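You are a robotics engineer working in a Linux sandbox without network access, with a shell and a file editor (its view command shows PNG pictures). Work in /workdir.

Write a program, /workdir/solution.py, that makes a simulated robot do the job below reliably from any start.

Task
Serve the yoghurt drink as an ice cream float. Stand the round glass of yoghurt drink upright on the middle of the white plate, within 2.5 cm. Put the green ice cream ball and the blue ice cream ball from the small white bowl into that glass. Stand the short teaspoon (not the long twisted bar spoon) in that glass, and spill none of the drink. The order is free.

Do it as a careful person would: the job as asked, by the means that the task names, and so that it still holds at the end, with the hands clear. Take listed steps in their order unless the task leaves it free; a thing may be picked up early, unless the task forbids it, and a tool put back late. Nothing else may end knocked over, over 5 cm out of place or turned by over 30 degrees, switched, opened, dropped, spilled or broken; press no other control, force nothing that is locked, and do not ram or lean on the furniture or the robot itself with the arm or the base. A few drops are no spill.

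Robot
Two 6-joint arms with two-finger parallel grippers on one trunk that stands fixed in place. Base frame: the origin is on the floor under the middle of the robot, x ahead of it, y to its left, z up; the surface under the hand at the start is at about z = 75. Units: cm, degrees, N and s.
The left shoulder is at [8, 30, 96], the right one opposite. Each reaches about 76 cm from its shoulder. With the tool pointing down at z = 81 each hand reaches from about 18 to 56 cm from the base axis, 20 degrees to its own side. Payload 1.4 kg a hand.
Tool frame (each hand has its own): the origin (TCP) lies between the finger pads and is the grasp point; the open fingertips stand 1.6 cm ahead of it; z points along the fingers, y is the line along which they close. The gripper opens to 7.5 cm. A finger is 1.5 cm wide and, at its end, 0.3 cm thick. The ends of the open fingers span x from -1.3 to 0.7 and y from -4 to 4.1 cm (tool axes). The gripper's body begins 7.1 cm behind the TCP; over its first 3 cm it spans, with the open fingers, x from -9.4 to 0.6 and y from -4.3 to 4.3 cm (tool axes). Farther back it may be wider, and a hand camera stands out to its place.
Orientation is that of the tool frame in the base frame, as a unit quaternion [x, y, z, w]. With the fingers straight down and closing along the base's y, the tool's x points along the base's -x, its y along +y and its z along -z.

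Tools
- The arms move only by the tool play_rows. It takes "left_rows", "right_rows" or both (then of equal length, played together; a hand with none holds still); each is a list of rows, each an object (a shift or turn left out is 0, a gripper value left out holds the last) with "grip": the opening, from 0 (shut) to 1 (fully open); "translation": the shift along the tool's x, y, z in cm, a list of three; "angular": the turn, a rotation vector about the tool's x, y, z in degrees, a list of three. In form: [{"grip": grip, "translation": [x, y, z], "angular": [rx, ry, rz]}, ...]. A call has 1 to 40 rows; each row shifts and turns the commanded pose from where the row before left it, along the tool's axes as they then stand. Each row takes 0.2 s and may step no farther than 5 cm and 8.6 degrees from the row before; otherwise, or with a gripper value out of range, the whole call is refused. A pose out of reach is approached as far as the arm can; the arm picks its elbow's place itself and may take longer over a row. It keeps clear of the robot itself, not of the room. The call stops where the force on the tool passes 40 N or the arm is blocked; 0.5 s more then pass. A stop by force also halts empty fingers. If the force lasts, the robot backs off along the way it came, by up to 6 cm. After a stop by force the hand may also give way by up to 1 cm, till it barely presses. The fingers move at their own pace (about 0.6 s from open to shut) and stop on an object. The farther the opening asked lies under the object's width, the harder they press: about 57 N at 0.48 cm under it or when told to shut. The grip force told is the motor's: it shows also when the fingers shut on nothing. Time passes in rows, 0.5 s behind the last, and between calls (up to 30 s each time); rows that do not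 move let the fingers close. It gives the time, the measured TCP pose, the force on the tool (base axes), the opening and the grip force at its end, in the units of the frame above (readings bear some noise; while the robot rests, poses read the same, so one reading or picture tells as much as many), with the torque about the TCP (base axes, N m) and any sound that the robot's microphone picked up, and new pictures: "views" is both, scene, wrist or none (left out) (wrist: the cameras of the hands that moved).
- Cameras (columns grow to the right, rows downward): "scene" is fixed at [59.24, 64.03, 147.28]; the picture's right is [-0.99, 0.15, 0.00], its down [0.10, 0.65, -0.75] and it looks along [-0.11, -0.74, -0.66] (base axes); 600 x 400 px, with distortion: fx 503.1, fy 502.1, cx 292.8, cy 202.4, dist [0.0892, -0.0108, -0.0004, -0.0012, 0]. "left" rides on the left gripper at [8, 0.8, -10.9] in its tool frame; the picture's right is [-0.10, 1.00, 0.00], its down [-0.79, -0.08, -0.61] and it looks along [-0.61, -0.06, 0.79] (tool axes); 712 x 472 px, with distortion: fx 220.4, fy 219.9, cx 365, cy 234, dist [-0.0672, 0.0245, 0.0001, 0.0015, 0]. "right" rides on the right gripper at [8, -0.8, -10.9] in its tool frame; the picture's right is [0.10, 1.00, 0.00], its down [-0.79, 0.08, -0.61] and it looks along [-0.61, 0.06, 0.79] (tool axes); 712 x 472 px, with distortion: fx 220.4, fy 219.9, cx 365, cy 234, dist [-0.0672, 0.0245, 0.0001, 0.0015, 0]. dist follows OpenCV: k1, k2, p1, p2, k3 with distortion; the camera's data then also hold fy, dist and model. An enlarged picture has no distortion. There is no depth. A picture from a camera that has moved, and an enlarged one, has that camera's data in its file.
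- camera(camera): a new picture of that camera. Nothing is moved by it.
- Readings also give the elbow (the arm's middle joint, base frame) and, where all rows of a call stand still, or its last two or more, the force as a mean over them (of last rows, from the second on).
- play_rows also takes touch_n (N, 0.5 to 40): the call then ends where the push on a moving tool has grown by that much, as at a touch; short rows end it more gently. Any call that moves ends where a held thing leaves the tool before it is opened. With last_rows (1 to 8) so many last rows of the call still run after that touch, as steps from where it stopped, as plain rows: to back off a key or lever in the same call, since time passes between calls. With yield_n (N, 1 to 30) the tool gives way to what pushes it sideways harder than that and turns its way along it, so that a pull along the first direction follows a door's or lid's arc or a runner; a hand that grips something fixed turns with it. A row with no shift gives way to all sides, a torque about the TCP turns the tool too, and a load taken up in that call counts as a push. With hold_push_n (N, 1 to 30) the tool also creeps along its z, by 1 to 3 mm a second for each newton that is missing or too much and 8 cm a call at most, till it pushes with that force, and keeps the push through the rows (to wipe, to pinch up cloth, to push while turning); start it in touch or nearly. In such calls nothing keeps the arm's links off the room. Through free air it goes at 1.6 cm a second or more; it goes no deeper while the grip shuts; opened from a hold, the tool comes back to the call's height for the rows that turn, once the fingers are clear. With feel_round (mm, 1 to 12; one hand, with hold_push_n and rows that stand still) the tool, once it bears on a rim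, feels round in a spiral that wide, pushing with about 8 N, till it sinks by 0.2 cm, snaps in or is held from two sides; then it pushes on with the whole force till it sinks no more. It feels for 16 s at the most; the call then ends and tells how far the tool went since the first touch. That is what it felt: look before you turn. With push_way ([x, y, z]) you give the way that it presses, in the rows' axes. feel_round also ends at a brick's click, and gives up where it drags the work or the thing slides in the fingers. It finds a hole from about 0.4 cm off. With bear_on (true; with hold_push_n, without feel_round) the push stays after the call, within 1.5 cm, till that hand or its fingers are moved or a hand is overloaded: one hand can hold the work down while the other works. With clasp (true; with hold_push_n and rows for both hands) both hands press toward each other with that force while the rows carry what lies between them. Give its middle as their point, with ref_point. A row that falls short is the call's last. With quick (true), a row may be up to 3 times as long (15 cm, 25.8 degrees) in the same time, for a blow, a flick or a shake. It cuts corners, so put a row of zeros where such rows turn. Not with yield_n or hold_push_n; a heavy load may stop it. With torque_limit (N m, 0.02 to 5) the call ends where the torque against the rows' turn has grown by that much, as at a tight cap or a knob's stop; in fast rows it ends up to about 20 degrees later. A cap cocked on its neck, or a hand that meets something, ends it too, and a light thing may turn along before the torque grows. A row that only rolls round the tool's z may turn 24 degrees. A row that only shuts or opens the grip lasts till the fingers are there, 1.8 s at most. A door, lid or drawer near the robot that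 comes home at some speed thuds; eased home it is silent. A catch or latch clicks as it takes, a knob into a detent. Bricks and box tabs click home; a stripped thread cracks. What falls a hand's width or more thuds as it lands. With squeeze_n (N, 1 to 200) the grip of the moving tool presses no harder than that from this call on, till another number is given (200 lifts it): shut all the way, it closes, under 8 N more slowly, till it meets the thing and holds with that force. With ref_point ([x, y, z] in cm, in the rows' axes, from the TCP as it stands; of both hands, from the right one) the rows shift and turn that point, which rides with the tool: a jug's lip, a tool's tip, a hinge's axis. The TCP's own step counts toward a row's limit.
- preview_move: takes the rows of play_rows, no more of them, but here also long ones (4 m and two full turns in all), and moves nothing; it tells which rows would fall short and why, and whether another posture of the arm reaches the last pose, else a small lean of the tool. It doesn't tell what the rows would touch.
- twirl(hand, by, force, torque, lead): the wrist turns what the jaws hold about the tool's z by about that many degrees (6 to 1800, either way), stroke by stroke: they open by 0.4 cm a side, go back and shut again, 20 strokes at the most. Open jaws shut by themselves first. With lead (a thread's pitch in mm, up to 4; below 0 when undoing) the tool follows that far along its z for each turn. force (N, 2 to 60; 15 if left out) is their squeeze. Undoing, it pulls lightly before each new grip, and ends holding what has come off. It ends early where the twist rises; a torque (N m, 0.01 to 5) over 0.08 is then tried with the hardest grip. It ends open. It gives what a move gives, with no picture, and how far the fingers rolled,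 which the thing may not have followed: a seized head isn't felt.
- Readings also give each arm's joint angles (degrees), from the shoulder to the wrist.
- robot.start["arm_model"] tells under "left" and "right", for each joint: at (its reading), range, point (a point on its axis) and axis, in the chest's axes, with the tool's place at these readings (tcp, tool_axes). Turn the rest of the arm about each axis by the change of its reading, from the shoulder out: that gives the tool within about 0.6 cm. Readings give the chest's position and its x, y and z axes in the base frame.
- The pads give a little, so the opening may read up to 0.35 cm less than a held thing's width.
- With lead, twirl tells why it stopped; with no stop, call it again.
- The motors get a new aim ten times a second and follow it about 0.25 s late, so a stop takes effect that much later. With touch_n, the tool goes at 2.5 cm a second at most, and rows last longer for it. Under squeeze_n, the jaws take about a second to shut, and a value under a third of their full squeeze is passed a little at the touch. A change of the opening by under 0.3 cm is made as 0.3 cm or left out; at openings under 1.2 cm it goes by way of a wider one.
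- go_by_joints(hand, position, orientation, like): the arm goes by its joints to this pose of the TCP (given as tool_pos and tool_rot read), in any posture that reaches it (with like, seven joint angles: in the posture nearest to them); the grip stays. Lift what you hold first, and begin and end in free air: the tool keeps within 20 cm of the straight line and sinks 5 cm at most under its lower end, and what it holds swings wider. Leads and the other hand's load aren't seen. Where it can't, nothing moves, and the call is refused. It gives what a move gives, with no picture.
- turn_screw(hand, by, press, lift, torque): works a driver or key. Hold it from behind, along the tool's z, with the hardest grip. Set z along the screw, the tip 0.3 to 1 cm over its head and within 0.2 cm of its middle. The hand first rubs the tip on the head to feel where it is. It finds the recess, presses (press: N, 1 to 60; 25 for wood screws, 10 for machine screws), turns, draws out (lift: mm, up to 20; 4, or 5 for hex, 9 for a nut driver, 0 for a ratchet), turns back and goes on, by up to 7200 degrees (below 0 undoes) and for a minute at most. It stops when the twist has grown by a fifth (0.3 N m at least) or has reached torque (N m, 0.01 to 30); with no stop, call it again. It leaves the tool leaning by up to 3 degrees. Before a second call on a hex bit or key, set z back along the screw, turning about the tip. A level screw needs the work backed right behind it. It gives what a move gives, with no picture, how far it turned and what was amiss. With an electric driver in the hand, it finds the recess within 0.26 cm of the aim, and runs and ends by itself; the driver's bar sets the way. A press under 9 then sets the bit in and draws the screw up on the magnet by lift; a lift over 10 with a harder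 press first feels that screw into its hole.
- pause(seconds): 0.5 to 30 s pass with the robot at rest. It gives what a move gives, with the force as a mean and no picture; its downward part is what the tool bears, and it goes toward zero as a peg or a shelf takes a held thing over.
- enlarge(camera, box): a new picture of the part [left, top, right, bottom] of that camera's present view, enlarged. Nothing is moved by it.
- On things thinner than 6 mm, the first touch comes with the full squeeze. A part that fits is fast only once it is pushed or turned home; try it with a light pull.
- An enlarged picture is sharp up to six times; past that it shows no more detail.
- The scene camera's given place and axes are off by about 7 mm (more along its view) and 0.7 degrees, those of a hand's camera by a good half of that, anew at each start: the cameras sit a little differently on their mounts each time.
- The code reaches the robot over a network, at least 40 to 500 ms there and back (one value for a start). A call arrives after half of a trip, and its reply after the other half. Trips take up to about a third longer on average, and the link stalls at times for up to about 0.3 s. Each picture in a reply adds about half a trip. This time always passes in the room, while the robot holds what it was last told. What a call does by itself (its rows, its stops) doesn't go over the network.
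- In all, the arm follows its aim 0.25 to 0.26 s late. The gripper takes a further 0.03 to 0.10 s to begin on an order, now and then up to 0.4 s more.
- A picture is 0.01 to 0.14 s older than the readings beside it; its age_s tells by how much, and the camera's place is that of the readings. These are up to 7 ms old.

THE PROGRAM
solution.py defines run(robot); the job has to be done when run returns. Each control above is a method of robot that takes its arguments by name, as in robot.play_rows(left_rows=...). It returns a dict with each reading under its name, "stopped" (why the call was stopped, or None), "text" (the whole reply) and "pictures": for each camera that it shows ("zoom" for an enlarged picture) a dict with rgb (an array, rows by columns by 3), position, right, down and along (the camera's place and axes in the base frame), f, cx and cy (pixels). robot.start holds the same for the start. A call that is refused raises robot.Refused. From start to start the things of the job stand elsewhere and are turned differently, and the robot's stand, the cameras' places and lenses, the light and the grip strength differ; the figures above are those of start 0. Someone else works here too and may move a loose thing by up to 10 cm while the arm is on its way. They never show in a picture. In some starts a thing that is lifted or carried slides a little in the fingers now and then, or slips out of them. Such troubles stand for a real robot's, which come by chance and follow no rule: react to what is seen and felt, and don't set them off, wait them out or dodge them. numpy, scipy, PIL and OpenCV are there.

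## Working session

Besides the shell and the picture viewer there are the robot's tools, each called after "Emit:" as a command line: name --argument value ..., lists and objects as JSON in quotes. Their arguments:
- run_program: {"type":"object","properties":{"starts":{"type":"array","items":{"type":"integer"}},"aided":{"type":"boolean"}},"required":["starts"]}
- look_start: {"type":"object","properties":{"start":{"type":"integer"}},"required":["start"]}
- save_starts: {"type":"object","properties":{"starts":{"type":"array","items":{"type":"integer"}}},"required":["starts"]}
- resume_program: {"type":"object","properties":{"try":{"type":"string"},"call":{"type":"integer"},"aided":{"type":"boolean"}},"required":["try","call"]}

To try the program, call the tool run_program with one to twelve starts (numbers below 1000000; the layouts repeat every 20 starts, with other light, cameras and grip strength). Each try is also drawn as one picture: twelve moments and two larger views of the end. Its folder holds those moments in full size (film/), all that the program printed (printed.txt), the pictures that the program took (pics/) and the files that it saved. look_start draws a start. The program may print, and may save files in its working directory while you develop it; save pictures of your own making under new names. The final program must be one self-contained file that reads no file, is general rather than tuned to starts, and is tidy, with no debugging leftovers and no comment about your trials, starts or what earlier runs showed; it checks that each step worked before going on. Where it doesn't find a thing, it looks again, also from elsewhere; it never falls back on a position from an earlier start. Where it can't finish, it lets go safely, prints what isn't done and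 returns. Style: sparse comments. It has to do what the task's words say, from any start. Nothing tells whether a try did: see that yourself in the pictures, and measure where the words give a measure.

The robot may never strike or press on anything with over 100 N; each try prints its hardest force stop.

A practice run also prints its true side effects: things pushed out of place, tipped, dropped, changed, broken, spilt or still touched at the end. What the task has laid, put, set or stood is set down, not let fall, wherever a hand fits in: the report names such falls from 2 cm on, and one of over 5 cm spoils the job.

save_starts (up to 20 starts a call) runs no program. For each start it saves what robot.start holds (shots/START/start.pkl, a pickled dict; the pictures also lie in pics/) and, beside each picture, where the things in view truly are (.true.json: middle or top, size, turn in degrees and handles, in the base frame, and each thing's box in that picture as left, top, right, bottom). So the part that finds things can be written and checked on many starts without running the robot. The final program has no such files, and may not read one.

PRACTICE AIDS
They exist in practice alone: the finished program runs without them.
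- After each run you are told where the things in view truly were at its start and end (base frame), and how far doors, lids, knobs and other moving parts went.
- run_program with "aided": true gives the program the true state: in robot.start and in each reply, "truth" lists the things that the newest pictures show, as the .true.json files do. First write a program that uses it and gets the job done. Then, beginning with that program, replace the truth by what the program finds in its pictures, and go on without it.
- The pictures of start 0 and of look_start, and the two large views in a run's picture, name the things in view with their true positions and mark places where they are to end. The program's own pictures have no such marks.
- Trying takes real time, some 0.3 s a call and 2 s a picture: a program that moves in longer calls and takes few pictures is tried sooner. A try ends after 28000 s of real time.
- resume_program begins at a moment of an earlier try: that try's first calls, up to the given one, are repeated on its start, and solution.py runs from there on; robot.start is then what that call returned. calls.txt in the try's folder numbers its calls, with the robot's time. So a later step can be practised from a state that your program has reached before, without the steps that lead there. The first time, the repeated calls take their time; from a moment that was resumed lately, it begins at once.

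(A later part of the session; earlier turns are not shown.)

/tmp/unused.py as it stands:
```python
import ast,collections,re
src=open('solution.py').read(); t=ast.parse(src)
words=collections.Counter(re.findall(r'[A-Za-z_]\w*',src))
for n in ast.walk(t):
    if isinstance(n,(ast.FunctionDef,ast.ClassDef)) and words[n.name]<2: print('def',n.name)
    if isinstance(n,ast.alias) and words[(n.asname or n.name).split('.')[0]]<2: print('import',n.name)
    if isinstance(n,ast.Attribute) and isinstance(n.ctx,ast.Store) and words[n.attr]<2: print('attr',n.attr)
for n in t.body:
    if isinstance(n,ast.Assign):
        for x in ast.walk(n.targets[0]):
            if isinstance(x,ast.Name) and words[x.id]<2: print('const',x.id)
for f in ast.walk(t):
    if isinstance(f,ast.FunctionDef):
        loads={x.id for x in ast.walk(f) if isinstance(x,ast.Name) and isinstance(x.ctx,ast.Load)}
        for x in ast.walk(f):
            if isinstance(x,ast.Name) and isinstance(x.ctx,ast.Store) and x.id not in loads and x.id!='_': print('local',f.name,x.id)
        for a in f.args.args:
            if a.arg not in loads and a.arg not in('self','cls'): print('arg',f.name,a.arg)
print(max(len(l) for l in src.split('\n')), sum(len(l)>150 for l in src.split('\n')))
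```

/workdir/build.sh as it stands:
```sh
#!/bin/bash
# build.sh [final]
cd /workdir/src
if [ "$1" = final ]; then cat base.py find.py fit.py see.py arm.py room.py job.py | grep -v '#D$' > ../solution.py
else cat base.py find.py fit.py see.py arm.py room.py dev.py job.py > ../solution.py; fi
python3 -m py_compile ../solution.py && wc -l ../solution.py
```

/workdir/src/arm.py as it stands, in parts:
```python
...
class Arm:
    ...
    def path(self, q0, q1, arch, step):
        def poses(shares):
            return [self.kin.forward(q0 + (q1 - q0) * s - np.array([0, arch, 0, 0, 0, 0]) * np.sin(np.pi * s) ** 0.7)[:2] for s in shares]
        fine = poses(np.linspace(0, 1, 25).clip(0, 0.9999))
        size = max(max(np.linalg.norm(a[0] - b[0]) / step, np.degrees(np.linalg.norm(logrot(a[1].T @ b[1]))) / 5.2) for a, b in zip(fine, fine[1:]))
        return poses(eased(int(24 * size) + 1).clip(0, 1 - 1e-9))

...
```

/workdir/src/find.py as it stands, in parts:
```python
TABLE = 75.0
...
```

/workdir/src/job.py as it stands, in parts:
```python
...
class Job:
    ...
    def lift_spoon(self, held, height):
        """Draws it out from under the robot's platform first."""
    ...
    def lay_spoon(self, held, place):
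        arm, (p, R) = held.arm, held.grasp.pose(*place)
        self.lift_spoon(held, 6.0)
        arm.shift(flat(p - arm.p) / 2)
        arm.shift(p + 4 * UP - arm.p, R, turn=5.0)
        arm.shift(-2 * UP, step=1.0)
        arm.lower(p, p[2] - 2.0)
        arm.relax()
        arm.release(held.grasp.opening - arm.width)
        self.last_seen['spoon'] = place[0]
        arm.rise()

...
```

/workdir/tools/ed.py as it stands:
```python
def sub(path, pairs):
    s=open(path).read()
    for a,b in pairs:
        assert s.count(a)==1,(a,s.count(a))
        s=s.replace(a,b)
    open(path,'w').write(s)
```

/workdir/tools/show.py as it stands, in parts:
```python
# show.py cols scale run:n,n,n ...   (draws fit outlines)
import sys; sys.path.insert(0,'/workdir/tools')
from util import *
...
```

View /workdir/runs/048_start120/film.png

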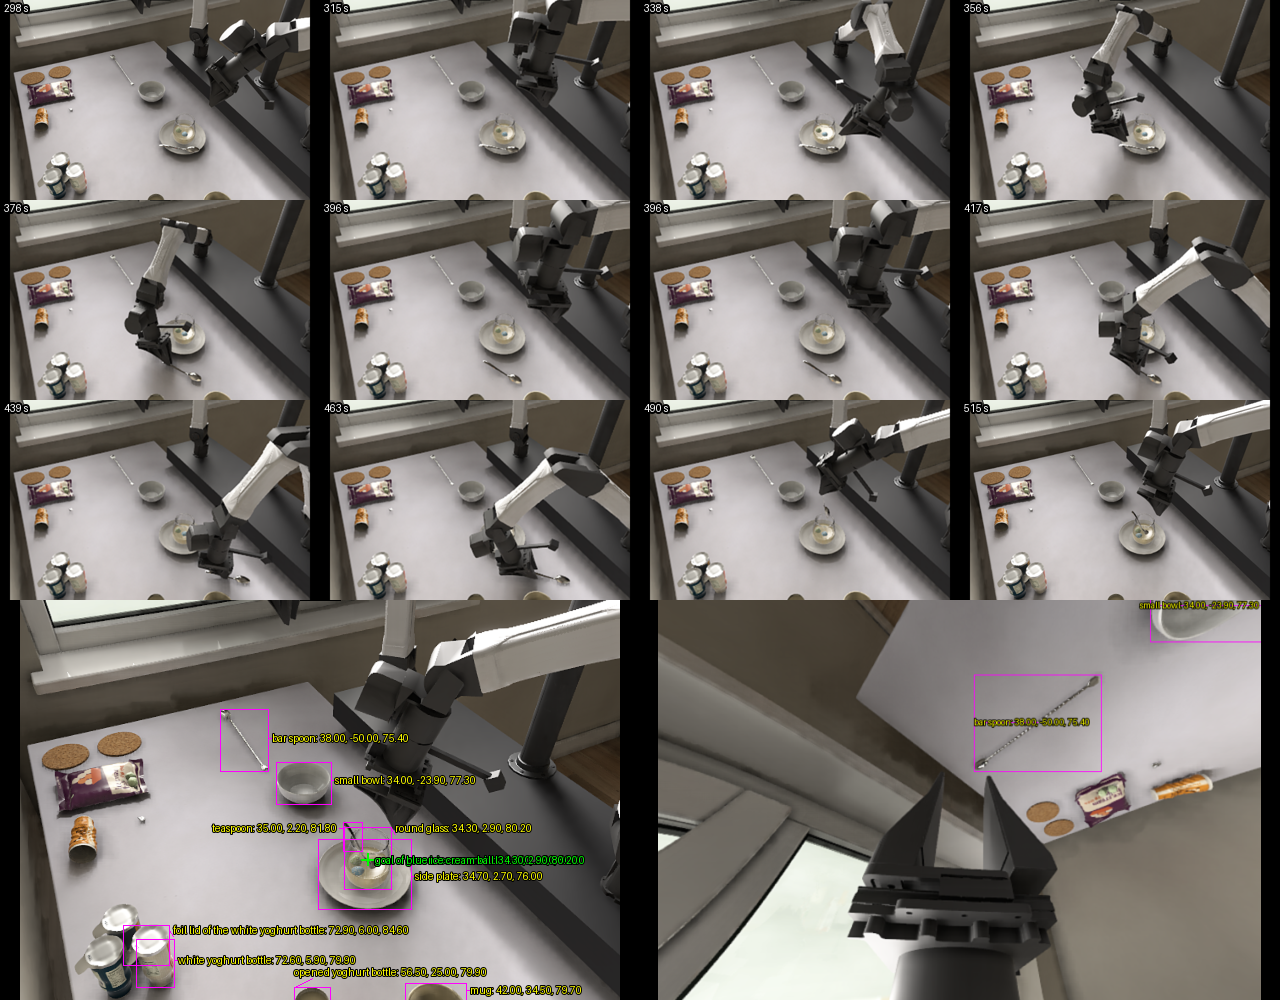

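```bash
cd /workdir && cat tools/lg.sh; cut -c1-170 runs/048_start120/moves.txt | grep -v "move" | head -90
```

```text
#!/bin/bash
# lg.sh run from to [all]
f=runs/$1/moves.txt
awk -v a=$2 -v b=$3 -v all=$4 '{n=-1; if ($1==".") n=$2; else {n=$1; gsub(/\[/,"",n)}; n=n+0; if (n>=a && n<=b && (all=="all" || $1!=".")) print}' $f | sed -e 's/; the commanded pose is now the measured one.*//' -e 's/  */ /g' | cut -c1-${W:-190}
    . 1 l n=3 p=[28.07 12.99 91.5 ] lag=[ 0.19 -0.44 -0.13] [ 0.1  0.5 -0.2] F=[3.3, -4.6, 1.7] w=7.46 0.0  
[2 302s] fit spoon [39.33  7.18 75.  ] 144 score 0.71   tcp [28.08 12.99 91.53]
    . 3 l n=8 p=[44.56  3.09 93.66] lag=[-0.13 -0.41  0.12] [-0.3  0.5 -0.2] F=[-8.6, 5.5, -2.8] w=7.46 0.0  
    . 5 l n=8 p=[ 29.31  13.66 102.49] lag=[ 0.5  -0.72 -0.12] [-0.3  0.5 -0.1] F=[6.7, -4.3, 3.4] w=7.46 0.1  
    . 6 l n=17 p=[ 24.09  50.81 102.48] lag=[ 0.31 -0.36 -0.13] [-0.3  0.8 -0.2] F=[4.7, 2.1, 1.8] w=7.46 0.1  
    . 7 r n=16 p=[ 29.82 -16.23 102.55] lag=[-0.07 -0.11 -0.06] [0.3 0.3 0.1] F=[1.1, -0.8, -0.9] w=7.5 0.0  
    . 8 r n=14 p=[42.11  4.32 88.52] lag=[-0.14 -0.08  0.39] [-0.6 -0.6  0.5] F=[-7.0, -3.4, -0.3] w=3.16 0.0  
[9 326s] fit spoon [37.45  7.3  76.31] 142 score 0.58   tcp [42.15  4.25 88.53]
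[9 326s] spoon plan right (-3.9, 24, 1, -18, False)
    . 10 r n=37 p=[33.42 10.05 88.23] lag=[ 0.01 -0.05  0.35] [ 0.8  0.4 -0.6] F=[-1.4, -7.7, 0.9] w=4.76 0.1  
[11 338s] fit spoon [37.95  6.18 75.94] 144 score 0.65   tcp [33.27  9.93 88.23]
[11 338s] spoon plan right (4.8, 24, -1, -11, False)
    . 12 r n=37 p=[42.24  2.67 88.64] lag=[-0.04  0.05  0.48] [ 0.2 -0.9  0.6] F=[1.5, 0.5, 1.4] w=3.16 0.0  
[13 350s] fit spoon [37.95  7.05 75.75] 142 score 0.59   tcp [42.29  2.61 88.65]
[13 350s] spoon plan right (-5.5, 24, 1, -11, False)
[13 350s] place (array([41.95, 15.05, 75.  ]), array([-0.52,  0.85,  0.  ]))
    . 14 r n=8 p=[42.32  3.16 81.83] lag=[ 0.14 -0.09  0.75] [ 0.2 -0.8  0.5] F=[-7.2, -4.4, 1.3] w=3.16 0.1  
[15 356s] fit spoon [38.28  7.25 75.97] 142 score 0.48   tcp [42.34  3.08 81.78]
    . 16 r n=3 p=[42.32  3.21 81.65] lag=[ 0.14 -0.04  0.57] [ 0.2 -0.7  0. ] F=[1.3, 0.6, 1.3] w=3.16 0.0  
    . 17 r n=3 p=[42.31  3.28 79.6 ] lag=[-0.   -0.27  0.49] [-0.1 -0.3 -0. ] F=[-5.5, -4.0, 2.2] w=3.16 0.1  
    . 18 r n=2 p=[42.38  3.36 79.18] lag=[-0.02 -0.33  0.47] [-0.1 -0.1 -0.1] F=[-4.8, -2.8, 1.2] w=3.16 0.1  
    . 19 r n=2 p=[42.57  3.57 78.84] lag=[ 0.12 -0.21  0.53] [ 0.2 -0.6 -0.1] F=[-1.7, -1.7, 1.5] w=3.16 0.0  
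    . 20 r n=2 p=[42.56  3.56 78.71] lag=[ 0.18 -0.18  0.8 ] [ 0.1 -0.5 -0.1] F=[-1.5, -2.6, 2.8] w=3.16 0.0  
[20 362s] spoon touch [0.1  0.05 0.54]
    . 21 r n=6 p=[42.52  3.86 78.87] lag=[0.14 0.12 0.96] [ 1.   0.1 -0.2] F=[2.0, -1.2, 2.8] w=0.83 13.5  
    . 22 r n=6 p=[42.52  3.86 78.86] lag=[0.14 0.12 0.95] [ 1.   0.1 -0.1] F=[0.7, -1.2, 1.9] w=0.83 13.4  
    . 23 r n=3 p=[42.09  3.56 79.01] lag=[-0.29 -0.18 -1.04] [ 0.   1.2 -0.2] F=[1.9, 0.8, -2.6] w=0.83 13.2  
    . 24 r n=3 p=[43.75  6.98 80.68] lag=[ 0.11 -0.03  0.63] [ 0.9 -0.4  0. ] F=[-8.1, -5.9, 1.4] w=0.83 13.7  
    . 25 r n=4 p=[44.32  9.74 79.06] lag=[-0.17 -0.39 -0.98] [-0.5  1.1  0.1] F=[11.4, 5.2, -3.0] w=0.83 13.2  
    . 26 r n=2 p=[44.72 10.14 78.81] lag=[0.23 0.01 0.77] [ 0.8 -0.5  0.1] F=[0.5, 0.0, 0.9] w=0.83 13.1  
    . 27 r n=2 p=[44.65 10.11 78.46] lag=[ 0.24 -0.    0.82] [ 0.7 -0.5 -0. ] F=[0.6, -0.7, 1.2] w=0.83 12.7  
    . 28 r n=2 p=[44.65 10.12 78.13] lag=[0.27 0.01 0.89] [ 0.7 -0.5 -0. ] F=[0.0, 0.7, 1.5] w=0.83 12.8  
    . 29 r n=2 p=[44.59 10.11 77.56] lag=[0.24 0.01 0.72] [ 0.6 -0.3  0. ] F=[1.0, -0.1, 1.0] w=0.83 13.4  
    . 30 r n=2 p=[44.6  10.13 77.28] lag=[0.24 0.04 0.84] [ 0.6 -0.3  0. ] F=[-0.3, -1.1, 1.0] w=0.83 13.6  
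    . 31 r n=2 p=[44.62 10.2  76.96] lag=[0.26 0.12 0.92] [ 0.7 -0.5  0.1] F=[-0.9, -0.6, 1.8] w=0.83 13.1  
    . 32 r n=2 p=[44.73 10.19 76.82] lag=[0.38 0.17 1.18] [ 0.8 -0.7  0. ] F=[-4.8, -4.4, 4.3] w=0.83 13.2  
    . 33 r n=2 p=[44.78 10.35 76.85] lag=[0.43 0.33 1.61] [ 1.2 -1.   0.1] F=[-0.4, -0.4, 3.8] w=0.83 13.2  
    . 34 r n=2 p=[44.79 10.4  76.89] lag=[0.01 0.05 0.04] [ 0.3 -0.1  0.2] F=[0.3, -1.3, 0.9] w=0.83 13.0  
    . 35 r n=4 p=[45.44 10.77 77.22] lag=[0.66 0.42 0.37] [ 1.6 -1.6 -0.1] F=[1.5, 0.7, 1.3] w=3.21 0.1  
    . 36 r n=11 p=[44.61 10.05 86.45] lag=[-0.17 -0.3  -1.18] [-0.4  1.1 -0.3] F=[-6.4, -3.8, -2.1] w=3.22 0.0  
    . 37 r n=19 p=[ 28.84 -13.86 102.43] lag=[ 0.24  0.25 -0.18] [ 0.4  0.3 -0.4] F=[0.0, -0.7, -1.4] w=3.22 0.1  
    . 38 r n=17 p=[ 23.83 -50.96 102.54] lag=[ 0.08  0.22 -0.07] [0.1 0.2 0. ] F=[-2.3, 2.9, -3.6] w=3.22 0.0  
    . 39 l n=14 p=[ 31.58  19.22 102.51] lag=[ 0.05 -0.16 -0.1 ] [0.1 0.7 0.2] F=[-1.8, 1.4, -1.5] w=7.46 0.1  
    . 40 l n=5 p=[38.77 16.04 92.02] lag=[ 0.08 -0.37  0.39] [-0.2  0.2  0.2] F=[0.0, 0.4, 2.1] w=7.46 0.1  
[41 397s] fit spoon [42.33 15.18 75.  ] 126 score 0.83   tcp [38.78 16.03 92.01]
    . 42 l n=4 p=[48.09 12.32 93.58] lag=[-0.26 -0.4   0.04] [-0.2  0.7 -0.1] F=[-7.9, 2.9, -2.8] w=7.46 0.1  
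    . 44 l n=8 p=[42.84 14.49 86.85] lag=[ 0.28 -0.36  0.25] [-0.6 -0.1  0.6] F=[0.2, 0.2, 1.6] w=7.46 0.2  
[45 407s] fit spoon [42.33 15.05 75.  ] 124 score 0.85   tcp [42.85 14.5  86.89]
[45 407s] spoon plan left (-1, 0, 1, 0, False)
[45 407s] place (array([30.33, 23.05, 75.  ]), array([-0.8 ,  0.59,  0.  ]))
    . 46 l n=7 p=[42.39 14.71 80.3 ] lag=[ 0.12 -0.37  0.45] [-0.4 -0.   0.4] F=[4.0, -2.4, 0.4] w=7.46 0.1  
[47 412s] fit spoon [42.28 15.   75.  ] 123 score 0.85   tcp [42.35 14.7  80.23]
    . 48 l n=3 p=[42.26 14.75 80.04] lag=[-0.01 -0.33  0.19] [-0.3  0.2  0.4] F=[-2.2, 1.9, 1.3] w=3.18 0.1  
    . 49 l n=2 p=[42.57 14.63 78.24] lag=[ 0.07 -0.36  0.33] [-0.4  0.1  0.5] F=[0.3, -0.1, 0.5] w=3.18 0.1  
    . 50 l n=2 p=[42.54 14.59 77.91] lag=[ 0.09 -0.42  0.4 ] [-0.4 -0.   0.5] F=[1.3, 1.2, 3.6] w=3.18 0.1  
    . 51 l n=2 p=[42.48 14.62 77.5 ] lag=[ 0.06 -0.43  0.39] [-0.4 -0.   0.5] F=[-2.5, 2.1, 2.3] w=3.18 0.1  
    . 52 l n=2 p=[42.54 14.66 77.07] lag=[ 0.12 -0.42  0.36] [-0.4  0.1  0.5] F=[-2.2, 1.0, 2.5] w=3.18 0.0  
    . 53 l n=2 p=[42.54 14.67 76.7 ] lag=[ 0.15 -0.41  0.39] [-0.4 -0.   0.4] F=[-4.1, 2.2, 3.3] w=3.18 0.0  
    . 54 l n=2 p=[42.54 14.65 76.65] lag=[ 0.18 -0.43  0.74] [-0.4 -0.   0.4] F=[-1.0, -0.1, 3.3] w=3.18 0.0  
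    . 55 l n=2 p=[42.54 14.67 76.63] lag=[ 0.18 -0.41  1.12] [-0.4 -0.   0.4] F=[-2.4, -0.3, 6.2] w=3.18 0.0  
[55 421s] spoon touch [0.05 0.01 0.03]
    . 56 l n=6 p=[42.77 14.74 76.61] lag=[ 0.41 -0.34  1.1 ] [-0.1 -0.6  0.2] F=[-0.7, -0.3, 4.5] w=0.62 13.3  
    . 57 l n=6 p=[42.77 14.75 76.61] lag=[ 0.41 -0.33  1.1 ] [-0.1 -0.6  0.2] F=[-0.4, -0.5, 5.7] w=0.62 12.7  
    . 58 l n=5 p=[42.01 15.1  78.95] lag=[-0.35  0.02 -0.95] [0.7 1.2 0.3] F=[0.3, 0.2, -3.4] w=0.63 13.5  
    . 59 l n=5 p=[36.4  18.66 79.43] lag=[-0.28 -0.27 -0.47] [0.4 1.  0.3] F=[4.4, -3.8, -1.8] w=0.63 13.8  
    . 60 l n=5 p=[30.76 22.73 80.89] lag=[-0.17 -0.35 -0.18] [ 0.1  1.1 -0.5] F=[4.4, -2.4, -2.4] w=0.63 13.5  
    . 61 l n=2 p=[30.96 22.68 79.2 ] lag=[ 0.03 -0.4   0.13] [-0.2  0.1 -0.4] F=[0.2, -0.5, 1.9] w=0.63 13.3  
    . 62 l n=2 p=[30.88 22.68 78.8 ] lag=[ 0.14 -0.48  0.13] [-0.3 -0.  -0.4] F=[-0.8, -0.1, 2.5] w=0.63 13.1  
    . 63 l n=2 p=[30.77 22.76 78.44] lag=[ 0.17 -0.48  0.17] [-0.2  0.2 -0.3] F=[0.0, -0.5, 2.0] w=0.63 13.0  
    . 64 l n=2 p=[30.6  22.81 78.1 ] lag=[ 0.07 -0.46  0.23] [-0.2  0.1 -0.3] F=[0.5, -1.1, 1.5] w=0.63 13.2  
    . 65 l n=2 p=[30.62 22.8  77.7 ] lag=[ 0.07 -0.48  0.23] [-0.3 -0.  -0.3] F=[0.8, -0.3, 0.8] w=0.63 13.7  
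    . 66 l n=2 p=[30.64 22.86 77.27] lag=[ 0.07 -0.42  0.2 ] [-0.2  0.1 -0.2] F=[-0.2, -0.4, 1.2] w=0.63 12.7  
    . 67 l n=2 p=[30.68 22.86 76.91] lag=[ 0.11 -0.39  0.24] [-0.2  0.1 -0.2] F=[-0.2, 0.1, 1.3] w=0.63 13.6  
    . 68 l n=2 p=[30.64 22.82 76.63] lag=[ 0.09 -0.41  0.36] [-0.2  0.1 -0.2] F=[-0.1, 0.4, 3.0] w=0.63 13.2  
    . 69 l n=2 p=[30.64 22.82 76.61] lag=[ 0.08 -0.4   0.74] [-0.2  0.1 -0.2] F=[-1.3, 0.3, 6.4] w=0.63 13.4  
    . 70 l n=2 p=[30.65 22.86 76.59] lag=[ 0.09 -0.36  1.12] [-0.2  0.1 -0.2] F=[-2.6, -0.2, 11.0] w=0.63 12.9  
    . 71 l n=2 p=[30.54 22.69 76.66] lag=[-0.11 -0.17  0.07] [-0.   0.3 -0.1] F=[-2.6, 1.9, 1.5] w=0.63 12.7  
    . 72 l n=4 p=[30.49 22.61 76.68] lag=[-0.16 -0.25  0.09] [-0.   0.4 -0.2] F=[-2.9, 2.0, 0.8] w=3.23 0.0  
    . 73 l n=12 p=[30.43 22.68 87.41] lag=[-0.22 -0.18 -0.5 ] [ 0.3  1.3 -0.1] F=[1.8, -0.2, -2.2] w=3.23 0.0  
    . 74 l n=5 p=[26.97 23.7  91.68] lag=[ 0.06 -0.33  0.05] [-0.1  0.8 -0.6] F=[3.9, -1.4, 2.2] w=7.5 0.1  
[75 448s] fit spoon [30.2  23.55 75.  ] 144 score 0.8   tcp [26.95 23.72 91.69]
    . 76 l n=4 p=[36.15 21.74 93.42] lag=[-0.34 -0.13 -0.12] [ 0.2  1.4 -0.4] F=[-4.7, 0.4, -1.9] w=7.5 0.1  
    . 78 l n=10 p=[33.45 20.96 86.72] lag=[-0.01 -0.22  0.02] [-0.3  0.3  0.6] F=[-5.6, 2.4, -0.8] w=7.5 0.0  
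[79 455s] fit spoon [30.2 23.3 75. ] 144 score 0.79   tcp [33.41 20.96 86.72]
[79 455s] spoon plan left (-3.9, 25, 1, 0, True)
[79 455s] place None
    . 80 l n=7 p=[33.55 20.91 80.49] lag=[ 0.08 -0.24  0.3 ] [-0.3  0.2  0.4] F=[0.1, 0.3, 1.0] w=7.5 0.0  
[81 458s] fit spoon [30.28 23.12 75.  ] 143 score 0.81   tcp [33.52 20.96 80.49]
    . 82 l n=3 p=[33.58 20.94 80.44] lag=[ 0.11 -0.21  0.25] [-0.4  0.3  0.4] F=[-0.3, 0.7, 1.7] w=3.18 0.1  
    . 83 l n=3 p=[33.55 20.7  78.27] lag=[ 0.16 -0.21  0.32] [-0.5  0.1  0.7] F=[-1.8, 0.7, 1.5] w=3.18 0.0  
```

```bash
cd /workdir && cat > /tmp/e.py <<'E'
import sys; sys.path.insert(0,'/workdir/tools')
from ed import sub
sub('/workdir/src/job.py',[
("        self.lift_spoon(held, 6.0)\n","        self.lift_spoon(held, arm.took[0][2] - TABLE + 4.5)\n"),
])
E
python3 /tmp/e.py && cp src/*.py bak/v10/ && ./build.sh final && python3 /tmp/unused.py; sed -n 40,115p src/base.py; cat src/find.py
```

```text
1669 ../solution.py
arg plate_outline eye
arg bowl_outline eye
151 1
    def __init__(self, pic):
        self.rgb = np.asarray(pic['rgb'])
        self.p = np.array(pic['position'], float)
        u, _, vt = np.linalg.svd(np.array([pic['right'], pic['down'], pic['along']], float).T)
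        self.R = u @ vt
        self.K = np.array([[pic['f'], 0, pic['cx']], [0, pic.get('fy', pic['f']), pic['cy']], [0, 0, 1]], float)
        self.dist = np.array(pic.get('dist', np.zeros(5)), float)
        self.open = np.ones(self.rgb.shape[:2], bool)

    def project(self, pts):
        c = (np.asarray(pts, float) - self.p) @ self.R
        z = np.maximum(c[..., 2], 1e-3)
        x, y = c[..., 0] / z, c[..., 1] / z
        k1, k2, p1, p2, k3 = self.dist
        r2 = x * x + y * y
        g = 1 + r2 * (k1 + r2 * (k2 + r2 * k3))
        xd = x * g + 2 * p1 * x * y + p2 * (r2 + 2 * x * x)
        yd = y * g + p1 * (r2 + 2 * y * y) + 2 * p2 * x * y
        return np.stack([self.K[0, 0] * xd + self.K[0, 2], self.K[1, 1] * yd + self.K[1, 2]], -1)

    def sees(self, pts, margin=0):
        c = (np.asarray(pts, float) - self.p) @ self.R
        px, (h, w) = self.project(pts), self.rgb.shape[:2]
        ahead = c[..., 2] > 0.35 * np.linalg.norm(c, axis=-1)
        inside = np.all((px >= margin) & (px <= np.array([w, h]) - 1 - margin), axis=-1)
        return ahead & inside & self.open[px[..., 1].clip(0, h - 1).astype(int), px[..., 0].clip(0, w - 1).astype(int)]

    def rays(self, px):
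        px = np.asarray(px, float)
        n = cv2.undistortPointsIter(px.reshape(-1, 1, 2), self.K, self.dist, None, None, (cv2.TERM_CRITERIA_COUNT, 20, 0))
        d = np.c_[n.reshape(-1, 2), np.ones(len(n))] @ self.R.T
        return unit(d).reshape(px.shape[:-1] + (3,))

    def on_plane(self, px, z):
        d = self.rays(px)
        return self.p + d * ((z - self.p[2]) / d[..., 2])[..., None]


class Kinematics:
    def __init__(self, model, chest_pos, chest_axes):
        C, c = np.array(chest_axes, float).T, np.array(chest_pos, float)
        self.live = [i for i, a in enumerate(model['axis']) if np.linalg.norm(a) > 0.5]
        self.at = np.array(model['at'])[self.live]
        self.range = np.array(model['range'])[self.live]
        self.point = np.array(model['point'])[self.live] @ C.T + c
        self.axis = unit(np.array(model['axis'])[self.live] @ C.T)
        self.tcp = C @ np.array(model['tcp']) + c
        u, _, vt = np.linalg.svd(C @ np.array(model['tool_axes']).T)
        self.R0 = u @ vt

    def forward(self, q):
        R, t = np.eye(3), np.zeros(3)
        points, axes = [], []
        turns = rotvec(self.axis * np.radians(q - self.at)[:, None])
        for p, a, Q in zip(self.point, self.axis, turns):
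            points.append(R @ p + t)
            axes.append(R @ a)
            t = t + R @ (p - Q @ p)
            R = R @ Q
        return R @ self.tcp + t, R @ self.R0, np.array(points), np.array(axes)

    def inverse(self, p, R, q0, margin=2.0):
        lo, hi = self.range[:, 0] + margin, self.range[:, 1] - margin
        q = np.clip(q0, lo, hi)
        for _ in range(40):
            pp, RR, pts, ax = self.forward(q)
            e = np.r_[p - pp, 20 * logrot(R @ RR.T)]
            if np.linalg.norm(e) < 0.02:
                break
            J = np.r_[np.cross(ax, pp - pts).T, 20 * ax.T]
            dq = np.degrees(np.linalg.solve(J.T @ J + 1.0 * np.eye(len(q)), J.T @ e))
            q = np.clip(q + dq * min(1, 25 / np.abs(dq).max()), lo, hi)
        return q, float(np.linalg.norm(e))

TABLE = 75.0
PLATFORM = np.array([[-30, -43, 0], [16, 43, 84]])
PLATE_R, PLATE_H, PLATE_FLOOR = 8.42, 1.9, 0.6
BOWL_R, BOWL_H, BOWL_FLOOR = 5.8, 4.6, 0.5
BALLS, BALL_R, BALL_IN_HAND = ('green', 'blue'), 1.2, np.array([-0.1, 0, 0.9])
GLASS_Z = np.array([0, 0.3, 0.8, 1.5, 2.2, 3, 4, 5, 6, 7, 8, 8.8])
GLASS_R = np.array([2.66, 3.22, 3.6, 3.88, 3.99, 4.03, 4.0, 3.88, 3.68, 3.45, 3.22, 3.08])
RIM_R, RIM_H, DRINK_R, DRINK_H = 3.1, 9.05, 3.8, 3.2
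SPOON_L = 14.0


def channels(rgb):
    """Log brightness, yellowness and greenness."""
    r, g, b = np.log(rgb.astype(np.float32) + 12).transpose(2, 0, 1)
    return np.dstack([(r + g + b) / 3, (r + g) / 2 - b, g - (r + b) / 2])


def tinge(colour, d):
    """How far a difference in those channels looks like a ball's colour: 0 to 1."""
    cold, warm = d[..., 2] - d[..., 1] / 2, d[..., 1] + 2 * d[..., 2] / 3
    return (np.minimum(cold / 0.06, warm / 0.2) if colour == 'green' else np.minimum(cold / 0.15, -d[..., 1] / 0.15)).clip(0, 1)


def blur(img, sigma):
    return cv2.GaussianBlur(img, (0, 0), sigma)


def correlate(img, kernel):
    return cv2.filter2D(img.astype(np.float32), -1, kernel.astype(np.float32), borderType=cv2.BORDER_CONSTANT)


class Plan:
    """A picture resampled onto level planes; rows run along x, columns along y."""

    def __init__(self, view, xs=(12, 90), ys=(-55, 60), cell=0.2):
        self.view, self.cell = view, cell
        self.x, self.y = np.arange(*xs, cell), np.arange(*ys, cell)
        self.source = channels(view.rgb)
        centre = np.array([self.x.mean(), self.y.mean(), TABLE])
        per_cell = view.K[0, 0] * cell / np.linalg.norm(centre - view.p)
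        if per_cell > 1.5:
            self.source = blur(self.source, 0.4 * per_cell)

    @classmethod
    def around(cls, view, centre, reach, cell):
        return cls(view, (centre[0] - reach, centre[0] + reach), (centre[1] - reach, centre[1] + reach), cell)

    def distance(self, centre):
        return np.hypot(self.x[:, None] - centre[0], self.y - centre[1])

    def points(self, z):
        return np.stack(np.broadcast_arrays(self.x[:, None], self.y[None], z), -1)

    def covered(self, z):
        """How far each place lies behind the edge of the robot's platform, as the camera sees it."""
        pts, eye = self.points(z), self.view.p
        overhead = pts + (eye - pts) * np.clip((PLATFORM[1, 2] - z) / (eye[2] - z), 0, 1)
        return np.minimum(PLATFORM[1, 0] - np.minimum(pts[..., 0] + 1, overhead[..., 0]), PLATFORM[1, 1] - np.abs(overhead[..., 1]))

    def layer(self, z):
        pts = self.points(z)
        px = self.view.project(pts).astype(np.float32)
        img = cv2.remap(self.source, px[..., 0], px[..., 1], cv2.INTER_LINEAR, borderMode=cv2.BORDER_REPLICATE)
        return img, self.view.sees(pts, 2) & (self.covered(z) < 0)

    def offsets(self, reach):
        a = np.arange(-np.ceil(reach / self.cell), np.ceil(reach / self.cell) + 1) * self.cell
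        return np.meshgrid(a, a, indexing='ij')

    def ring(self, z, radius, floor=0.012):
        """How well the edges round each place follow a level circle: 1 at most."""
        img, seen = self.layer(z)
        g = blur(img[..., 0], 0.8)
        gx, gy = cv2.Sobel(g, -1, 0, 1) / 8, cv2.Sobel(g, -1, 1, 0) / 8
        norm = seen / (blur(gx * gx + gy * gy, 1.0) + floor ** 2)
        dx, dy = self.offsets(radius + 1)
        k = np.exp(-0.5 * ((np.hypot(dx, dy) - radius) / (0.8 * self.cell)) ** 2)
        k, a = k / k.sum(), 2 * np.arctan2(dy, dx)
        return correlate((gx * gx - gy * gy) * norm, k * np.cos(a)) + correlate(2 * gx * gy * norm, k * np.sin(a))

    def disc(self, img, outer, inner=-1.0):
        r = np.hypot(*self.offsets(outer))
        k = (r <= outer) & (r > inner)
        return correlate(img, k / k.sum())

    def peaks(self, score, count=3, apart=4.0):
        score, out = score.copy(), []
        for _ in range(count):
            i, j = np.unravel_index(score.argmax(), score.shape)
            out.append((float(score[i, j]), np.array([self.x[i], self.y[j]])))
            score[self.distance(out[-1][1]) < apart] = -np.inf
        return out

    def table_colour(self):
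        img, seen = self.layer(TABLE)
        return np.median(img[seen] if seen.any() else self.source.reshape(-1, 3), axis=0)

    def plate(self):
        return self.ring(TABLE + PLATE_H, PLATE_R)

    def bowl(self):
        img, _ = self.layer(TABLE + BOWL_H)
        return self.ring(TABLE + BOWL_H, BOWL_R - 0.1) * np.minimum(self.disc(self.plain(img), BOWL_R - 0.8) / 0.3, 1)

    def glass(self, foot=TABLE):
        ref = self.table_colour()
        img, seen = self.layer(foot + DRINK_H)
        d = img - ref
        drink = np.clip(np.maximum(d[..., 1] / 0.2, (img[..., 0] - 5.35) / 0.1), 0, 1) * (d[..., 0] > -0.3) * (d[..., 1] < 0.6) * seen
        fill = self.disc(drink, DRINK_R - 0.5)
        return fill * (self.ring(foot + RIM_H, RIM_R) + self.ring(foot + DRINK_H, DRINK_R)).clip(0)

    def plain(self, img):
        """How much each place looks like bare counter or white china."""
        d = img - self.table_colour()
        gx, gy = np.gradient(blur(img[..., 0], 0.2 / self.cell), self.cell)
        odd = (d[..., 0] / 0.7) ** 4 + (d[..., 1] / 0.16) ** 2 + (d[..., 2] / 0.08) ** 2 + (gx * gx + gy * gy) / 0.35 ** 2
        return np.exp(-odd)

    def tint(self, colour, z):
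        img, seen = self.layer(z)
        return tinge(colour, img - self.table_colour()) * seen

    def ball(self, colour, z):
        img, tint = self.layer(z)[0], self.tint(colour, z)
        spot = self.disc(tint, BALL_R - 0.2) - 1.5 * self.disc(tint, BALL_R + 1.6, BALL_R + 0.7)
        return spot * np.minimum(self.disc(self.plain(img), BALL_R + 3, BALL_R + 0.7) / 0.5, 1)

    def median(self, img, reach):
        scale, offset = np.array([40, 80, 80]), np.array([0, 128, 128])
        levels = (img * scale + offset).round().clip(0, 255).astype(np.uint8)
        return (cv2.medianBlur(levels, 2 * int(reach / self.cell) + 1) - offset) / scale

    def marks(self, img, fine):
        """How far each place stands out, and how plain it is. With fine, shadows and dishes count as background."""
        if fine:
            mark = np.tanh(((img - self.median(img, 0.8)) ** 2).sum(-1) / 0.11 ** 2)
            return mark, 1 - mark
        ground = np.where([True, False, False], self.median(img, 3.5), self.table_colour())
        mark = np.tanh(((img - ground) ** 2).sum(-1) / 0.2 ** 2)
        for score, centre in self.peaks(self.plate(), 1):
            if score > 0.6:
                mark *= np.where(np.abs(self.distance(centre) - PLATE_R) < 1.0, 0.5, 1)
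        return mark, self.plain(img)

    def spoons(self, z=TABLE, headings=range(0, 360, 6), where=True, fine=False):
        """The likeliest teaspoons, each as score, middle and way from handle to bowl. A part may lie under the platform."""
        (img, seen), depth = self.layer(z + 0.7), self.covered(z + 0.7)
        mark, plain = self.marks(img, fine)
        mark = mark * self.view.sees(self.points(z + 0.7), 2) * (depth < 1.2)
        under, clear = depth > -0.5, seen & (depth < -2)
        metal, plain = np.where(under, 0.55, mark), plain * clear
        dx, dy = self.offsets(SPOON_L / 2 + 3)
        best, heading = np.full(seen.shape, -1.0), np.zeros(seen.shape)

        def mean(img, part):
            return correlate(img, part / part.sum())
        for h in np.radians(headings):
            u, v = dx * np.cos(h) + dy * np.sin(h), dy * np.cos(h) - dx * np.sin(h)
            oval, off, handle = np.hypot((u - 4.8) / 2.15, v / 1.45), np.abs(v), (u > -6.6) & (u < 1.8)
            neck, grip = mean(metal, handle & (u > -2) & (off < 0.22)), mean(metal, handle & (u < -2) & (off < 0.3))
            flank = np.maximum(*(mean(mark, handle & (side * v > 0.8) & (side * v < 1.6)) for side in (1, -1)))
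            beyond = np.maximum(*(mean(mark, (side * u > 7.7) & (side * u < 10) & (off < 0.4)) for side in (1, -1)))
            cup = mean(metal, oval < 0.9) - mean(mark, (oval > 1.3) & (oval < 1.8))
            around = (np.abs(u) < 9.5) & (off < 3.5) & (oval > 1.5) & ((off > 1.3) | (u < -8))
            score = cup.clip(0) ** 0.4 * ((neck - flank).clip(0) * (grip - flank).clip(0) * (grip - 0.7 * beyond).clip(0)) ** 0.2
            score *= np.minimum((mean(plain, around) + 0.05) / (0.75 * mean(clear, around) + 0.07), 1)
            score *= (4 - 5 * mean(under, (np.abs(u) < 7) & (off < 0.3))).clip(0, 1)
            heading[score > best], best = h, np.maximum(best, score)
        for score, xy in self.peaks(best * where, 3, 6.0):
            h = heading.flat[self.distance(xy).argmin()]
            way = np.array([np.cos(h), np.sin(h), 0])
            if not self.long_stem(mark, xy + 4.8 * way[:2], h):
                yield score, np.r_[xy, z], way

    def long_stem(self, mark, scoop, heading):
        """Whether the stem runs on past where a teaspoon's would end."""
        angle = heading + np.radians(np.linspace(-12, 12, 33))[:, None, None]
        back, aside = np.arange(3, 17, 0.25)[:, None], np.array([-0.9, 0, 0.9])
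        x, y = scoop[0] - back * np.cos(angle) - aside * np.sin(angle), scoop[1] - back * np.sin(angle) + aside * np.cos(angle)
        across = map_coordinates(mark, [(x - self.x[0]) / self.cell, (y - self.y[0]) / self.cell], order=1)
        ridge = across[..., 1] - across[..., ::2].max(-1)
        ridge = ridge[ridge.sum(1).argmax()]
        return ridge[back[:, 0] > 13].mean() > max(0.4 * ridge[back[:, 0] < 11].mean(), 0.1)
```

```bash
cd /workdir && cat src/fit.py src/see.py
```

```text
def linear(rgb):
    """Brightness, yellowness and greenness as parts of the picture's usual brightness."""
    r, g, b = rgb.astype(np.float32).transpose(2, 0, 1) / max(np.percentile(rgb[::4, ::4], 75), 60)
    return np.dstack([(r + g + b) / 3, (r + g) / 2 - b, g - (r + b) / 2]).astype(np.float32)


def sample(img, px):
    px = px.astype(np.float32)
    return np.vstack([cv2.remap(img, px[i:i + 30000], None, cv2.INTER_LINEAR, borderMode=cv2.BORDER_REPLICATE) for i in range(0, len(px), 30000)])


def snap(sharp, soft, px, normal, sign, reach, floor):
    """The strongest step across each outline point that is no soft shadow: its place and its weight (0 to 1).

    sign holds the expected change of each channel along the normal; all zeros takes any step."""
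    steps = np.linspace(-reach, reach, 2 * int(np.ceil(2 * reach)) + 1)
    along = np.stack([-normal[:, 1], normal[:, 0]], -1)
    line = px[:, None] + normal[:, None] * steps[None, :, None]

    def rise(img, shifts):
        slope = np.gradient(sum(sample(img, line + k * along[:, None]) for k in shifts) / len(shifts), steps, axis=1)
        return np.where(sign.any(axis=1)[:, None], np.einsum('nsc,nc->ns', slope, sign), np.linalg.norm(slope, axis=2)).clip(0)
    gain = (rise(sharp, (-3, -1.5, 0, 1.5, 3)) - rise(soft, (0,))).clip(0) * (1 - 0.4 * (steps / reach) ** 2)
    k = gain[:, 1:-1].argmax(1) + 1
    lo, top, hi = (gain[np.arange(len(px)), k + i] for i in (-1, 0, 1))
    shift = steps[k] + (steps[1] - steps[0]) * np.clip(0.5 * (lo - hi) / np.minimum(lo - 2 * top + hi, -1e-9), -1, 1)
    return px + normal * shift[:, None], top ** 2 / (top ** 2 + floor ** 2) * (top >= np.maximum(lo, hi))


def fit_outline(view, outline, x0, mean, spread, reaches, floor=0.007, near=1.0):
    """Moves the parameters till outline(x) -> (pixels, normals, signs, visible) lies on the picture's edges.

    Gives the parameters and the share of the visible outline that found its edge."""
    x = np.array(x0, float)
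    for reach in reaches:
        sigma = max(0.8, reach / 6)
        px, normal, sign, seen = outline(x)
        if seen.sum() < 12:
            return x, 0.0
        edge, weight = snap(view.smoothed(sigma), view.smoothed(2 * sigma + 2.5), px, normal, sign, reach, floor / np.sqrt(sigma))
        weight, scale = weight * seen, max(near * 0.7, reach / 4)
        for _ in range(4):
            miss = ((outline(x)[0] - edge) * normal).sum(1)
            J = np.array([((outline(x + d)[0] - edge) * normal).sum(1) - miss for d in np.diag(spread * 0.01)]).T / 0.01
            w = weight / (1 + (miss / scale) ** 2) ** 2 / scale ** 2 * 0.15
            x = x - spread * np.linalg.solve(J.T @ (J * w[:, None]) + np.eye(len(x)), J.T @ (w * miss) + (x - mean) / spread)
    miss = ((outline(x)[0] - edge) * normal).sum(1)
    return x, float((weight * np.exp(-0.5 * (miss / near) ** 2)).sum() / seen.sum())


def trace(view, pts, tangent, outward):
    """Pixels of outline points and their normals, on the side that outward points to."""
    px = view.project(pts)
    t = unit(view.project(pts + 0.02 * tangent) - px + 1e-9)
    normal = np.stack([t[:, 1], -t[:, 0]], -1)
    side = ((view.project(pts + 0.02 * outward) - px) * normal).sum(1)
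    return px, normal * np.where(side < 0, -1, 1)[:, None]


ANY, DARK, YELLOW = (0.0, 0.0, 0.0), (1.0, 0.0, 0.0), (0.0, -1.5, 0.0)
FINGER_EDGE = np.array([[.65, 1.85, -4], [.65, .68, -1.1], [.65, .22, 1.5], [.65, .13, 1.6], [.65, 0, 1.6], [-.6, 0, 1.6], [-1.7, 0, .4]])
FINGER_HULL = np.array([[.65, 0, 1.6], [.65, .25, 1.6], [-.6, 0, 1.6], [.65, 2.7, -6.1], [-7, 0, -6.1], [-7, 2.7, -6.1], [.65, 0, -7.1]])
BODY_HULL = np.array([[x, y, z] for x in (0.7, -9.4) for y in (-4.6, 4.6) for z in (-6.6, -10)] + [[-3, y, -15] for y in (-4, 4)])


def circle(z, r, count, sign=ANY):
    a = 2 * np.pi * (np.arange(count) + 0.5) / count
    out = np.c_[np.cos(a), np.sin(a), 0 * a]
    return np.hstack([out * r + z * UP, np.cross(UP, out), out, np.tile(sign, (count, 1)), np.ones((count, 1))])


def contour(eye, z, inset, sign):
    """Where the line of sight grazes the glass."""
    r = np.interp(z, GLASS_Z, GLASS_R) - inset
    slope = (np.interp(z + 0.2, GLASS_Z, GLASS_R) - np.interp(z - 0.2, GLASS_Z, GLASS_R)) / 0.4
    c = (r + slope * (eye[2] - z)) / np.hypot(*eye[:2])
    rows = []
    for side in (1, -1):
        a = np.arctan2(eye[1], eye[0]) + side * np.arccos(c.clip(-1, 1))
        pts, normal = np.c_[r * np.cos(a), r * np.sin(a), z], np.c_[np.cos(a), np.sin(a), -slope]
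        rows.append(np.c_[pts, unit(np.cross(normal, pts - eye)), unit(normal), np.tile(sign, (len(z), 1)), np.abs(c) < 0.98])
    return np.vstack(rows)


# An outline's rows hold: place, tangent, outward direction, the step expected there, and whether it shows.
def glass_outline(eye):
    level = circle(DRINK_H, DRINK_R, 72)
    level[level[:, 6:8] @ eye[:2] < DRINK_R, 9:12] = YELLOW
    return np.vstack([level, circle(RIM_H, RIM_R - 0.15, 32), circle(RIM_H, RIM_R + 0.15, 40),
                      contour(eye, 0.55 + 2.5 * np.linspace(0, 1, 24) ** 1.5, 0.08, YELLOW),
                      contour(eye, np.linspace(3.6, 8.6, 16), 0.03, ANY)])


def plate_outline(eye):
    return np.vstack([circle(PLATE_H, PLATE_R, 200), circle(PLATE_H - 0.6, PLATE_R - 0.9, 60)])


def bowl_outline(eye):
    return np.vstack([circle(BOWL_H, BOWL_R, 100), circle(BOWL_H, BOWL_R - 0.3, 100), circle(BOWL_FLOOR, 3.3, 40)])


def ball_outline(colour):
    def outline(eye):
        rows = circle(0, BALL_R - 0.07, 60, (0, -1, -1.5) if colour == 'green' else (0, 1.5, 0))
        facing = Rot.align_vectors([unit(eye)], [UP])[0].as_matrix()
        rows[:, :9] = (rows[:, :9].reshape(-1, 3, 3) @ facing.T).reshape(-1, 9)
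        return rows
    return outline


def scoop_outline(axis, side):
    """The rim of the teaspoon's bowl, round its middle."""
    rows = circle(0, 1, 70)
    u, v = rows[:, :2].T
    pts = np.outer(2.15 * u, axis) + np.outer(1.4 * v * (1 - 0.12 * u), side)
    rows[:, :9] = np.c_[pts, unit(np.roll(pts, -1, 0) - np.roll(pts, 1, 0)), unit(pts)]
    return lambda eye: rows


class Look(View):
    """A hand camera's picture, with the tool's pose and the part of it that the hand leaves open."""

    def __init__(self, pic, mount, width):
        super().__init__(pic)
        self.tool = self.R @ mount['R'].T
        self.tcp, self.width = self.p - self.tool @ mount['p'], width
        self.remount(mount['error'])
        self.blurs = {}
        cover = np.zeros(self.rgb.shape[:2], np.uint8)
        for hull in ((FINGER_HULL + [0, width / 2, 0]), (FINGER_HULL + [0, width / 2, 0]) * [1, -1, 1], BODY_HULL):
            cv2.fillConvexPoly(cover, cv2.convexHull(self.project(self.tcp + hull @ self.tool.T).astype(np.int32)), 1)
        self.open = cv2.dilate(cover, np.ones((7, 7), np.uint8)) == 0

    def smoothed(self, sigma):
        if sigma not in self.blurs:
            self.blurs[sigma] = blur(linear(self.rgb), sigma)
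        return self.blurs[sigma]

    def hiding(self, pts):
        look = copy.copy(self)
        cover = cv2.fillConvexPoly(np.zeros(self.open.shape, np.uint8), cv2.convexHull(self.project(pts).clip(-2000, 2000).astype(np.int32)), 1)
        look.open = self.open & (cover == 0)
        return look

    def remount(self, error):
        self.p, self.R = self.p + self.tool @ error[:3], self.R @ rotvec([0, 0, error[3]])
        return self

    def tilted(self, tilt):
        look, turn = copy.copy(self), rotvec([*tilt, 0])
        look.p, look.R, look.tool = self.tcp + turn @ (self.p - self.tcp), turn @ self.R, turn @ self.tool
        return look

    def mount_error(self):
        """How the camera sits off its mount, from where the fingers show."""
        steps = [np.linspace(a, b, max(2, int(np.linalg.norm(b - a) / 0.12)), endpoint=False) for a, b in zip(FINGER_EDGE, FINGER_EDGE[1:])]
        edge = np.vstack(steps) + [0, self.width / 2, 0]
        mid, along = (edge[1:] + edge[:-1]) / 2, unit(edge[1:] - edge[:-1])
        pts, tangent = (np.vstack([a, a * [1, -1, 1]]) @ self.tool.T for a in (mid, along))
        side = np.repeat([1, -1], len(mid))[:, None]

        def outline(x):
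            look = copy.copy(self).remount(x)
            px = look.project(self.tcp + pts)
            t = unit(look.project(self.tcp + pts + 0.02 * tangent) - px)
            return px, np.c_[-t[:, 1], t[:, 0]] * side, np.tile(DARK, (len(px), 1)), np.ones(len(px), bool)
        shifts = np.array(list(itertools.product((-0.45, 0, 0.45), (-0.3, 0, 0.3), (-0.8, 0, 0.8)))) @ self.R.T @ self.tool
        spread = np.array([0.4, 0.4, 0.5, 0.01])
        return max((fit_outline(self, outline, np.r_[shift, 0], np.zeros(4), spread, (14, 10, 6, 4, 3), floor=0.028) for shift in shifts),
                   key=lambda fit: fit[1])

    def seeds(self, shape, mean, spread, count):
        """The likeliest of many random poses, by the edges near their outlines."""
        x = mean + spread * np.random.default_rng(0).normal(size=(count, 5))
        rows = shape(self.tilted(mean[3:]).p - mean[:3])
        rows = rows[rows[:, 12] > 0][::3]
        turn = rotvec(np.c_[x[:, 3:], np.zeros(count)])
        pts = self.tcp + (x[:, None, :3] + rows[:, :3] - self.tcp) @ turn
        px, seen = self.project(pts), self.sees(pts, 3)
        t = unit(self.project(pts + 0.02 * rows[:, 3:6]) - px + 1e-9)
        normal = np.stack([t[..., 1], -t[..., 0]], -1)
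        normal *= np.sign(((self.project(pts + 0.02 * rows[:, 6:9]) - px) * normal).sum(-1))[..., None]
        gy, gx = np.gradient(self.smoothed(1.0)[..., 0])
        norm = 1 / (blur(gx * gx + gy * gy, 3.0) + 0.006 ** 2)
        lines = blur(np.dstack([(gx * gx - gy * gy) * norm, 2 * gx * gy * norm]), 2.5)
        down, across = (sample(g, px) for g in np.gradient(self.smoothed(3.0), axis=(0, 1)))
        nx, ny = normal[..., 0], normal[..., 1]
        c, s = np.moveaxis(sample(lines, px), -1, 0)
        step = ((across * nx[..., None] + down * ny[..., None]) * rows[:, 9:12]).sum(-1)
        hit = np.where(rows[:, 9:12].any(axis=1), np.tanh(step / 0.018), c * (nx * nx - ny * ny) + s * 2 * nx * ny)
        score = (hit * seen).sum(1) / (seen.sum(1) + 0.25 * len(rows)) - 0.004 * (((x - mean) / spread) ** 2).sum(1)
        return x[np.argsort(-score)[:5]]

    def measure(self, shape, foot, reach, tilt=(0, 0), height=0.8, lean=4.0):
        """Fits a round thing near foot, and the hand's unread tilt with it. Gives foot, tilt and the fit's score."""
        mean = np.r_[foot, tilt]
        spread = np.array([reach, reach, height, np.radians(lean), np.radians(lean)])

        def outline(x):
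            look = self.tilted(x[3:])
            rows = shape(look.p - x[:3])
            pts = rows[:, :3] + x[:3]
            return *trace(look, pts, rows[:, 3:6], rows[:, 6:9]), rows[:, 9:12], look.sees(pts, 4) & (rows[:, 12] > 0)
        fits = [fit_outline(self, outline, x, mean, spread, (12, 8, 5, 3, 2.5)) for x in self.seeds(shape, mean, spread, int(3000 + 700 * reach ** 2))]
        x, score = max(((x, score - 0.01 * max((((x - mean) / spread) ** 2).sum() - 6, 0)) for x, score in fits), key=lambda fit: fit[1])
        self.debug = outline(x), fits  #D
        return x[:3], x[3:], score

    def afloat(self, colour, foot):
        """How clearly a ball shows on the drink."""
        plan = Plan.around(self, foot, 14, 0.1)
        return float(plan.disc(plan.tint(colour, foot[2] + DRINK_H + 0.4), 0.7)[plan.distance(foot) < 2.9].max())

    def in_hand(self, colour):
        """Whether a ball shows between the fingertips; a highlight may bleach most of it."""
        disc = np.vstack([circle(0, radius, count)[:, :3] for radius, count in ((0.35, 6), (0.65, 12), (0.9, 18))])
        img, px = channels(self.rgb), self.project(self.tcp + self.tool @ BALL_IN_HAND + disc @ self.R.T)
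        return np.percentile(tinge(colour, sample(blur(img, 1.5), px[None]) - np.median(img[self.open], axis=0)), 75) > 0.35

    def handle(self, foot):
        """How clearly an unbroken rod, other than the glass's rim, runs from the drink up past the rim."""
        a, b, r, s = np.random.default_rng(0).uniform(size=(4, 12000))
        low, high = (np.c_[radius * np.cos(2 * np.pi * angle), radius * np.sin(2 * np.pi * angle), 0 * angle + z]
                     for angle, radius, z in ((a, 2.3 * np.sqrt(r), DRINK_H), (b, 2.2 + s, RIM_H)))
        pts = foot + low[:, None] + (high - low)[:, None] * np.linspace(0.3, 1.55, 39)[:, None]
        scale = self.K[0, 0] / np.linalg.norm(foot + 7 * UP - self.p)
        px, img, ridge = self.project(pts), self.smoothed(max(0.7, 0.05 * scale)), 0
        run = px[:, -1] - px[:, 0]
        normal = scale * unit(run)[:, None, ::-1] * [1, -1]
        for aside, width in itertools.product((-0.06, 0, 0.06), (0.16, 0.36)):
            left, middle, right = (sample(img, px + (aside + k * width) * normal) for k in (-1, 0, 1))
            ridge = np.maximum(ridge, np.sqrt(((middle - left) * (middle - right)).sum(-1).clip(0)) / np.maximum(middle[..., 0], 0.5))
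        radius = np.linalg.norm((self.on_plane(px, foot[2] + RIM_H) - foot)[..., :2], axis=-1)
        on_rim, sticks_out = np.abs(radius - RIM_R) < 0.4, (radius[:, -1] > RIM_R + 1.2) & (np.linalg.norm(run, axis=1) > 4.5 * scale)
        faintest = np.sort(np.where(on_rim, 1, ridge * self.sees(pts, 6)), axis=1)[:, 3]
        return float((faintest * (on_rim.mean(1) < 0.4) * sticks_out).max())
```

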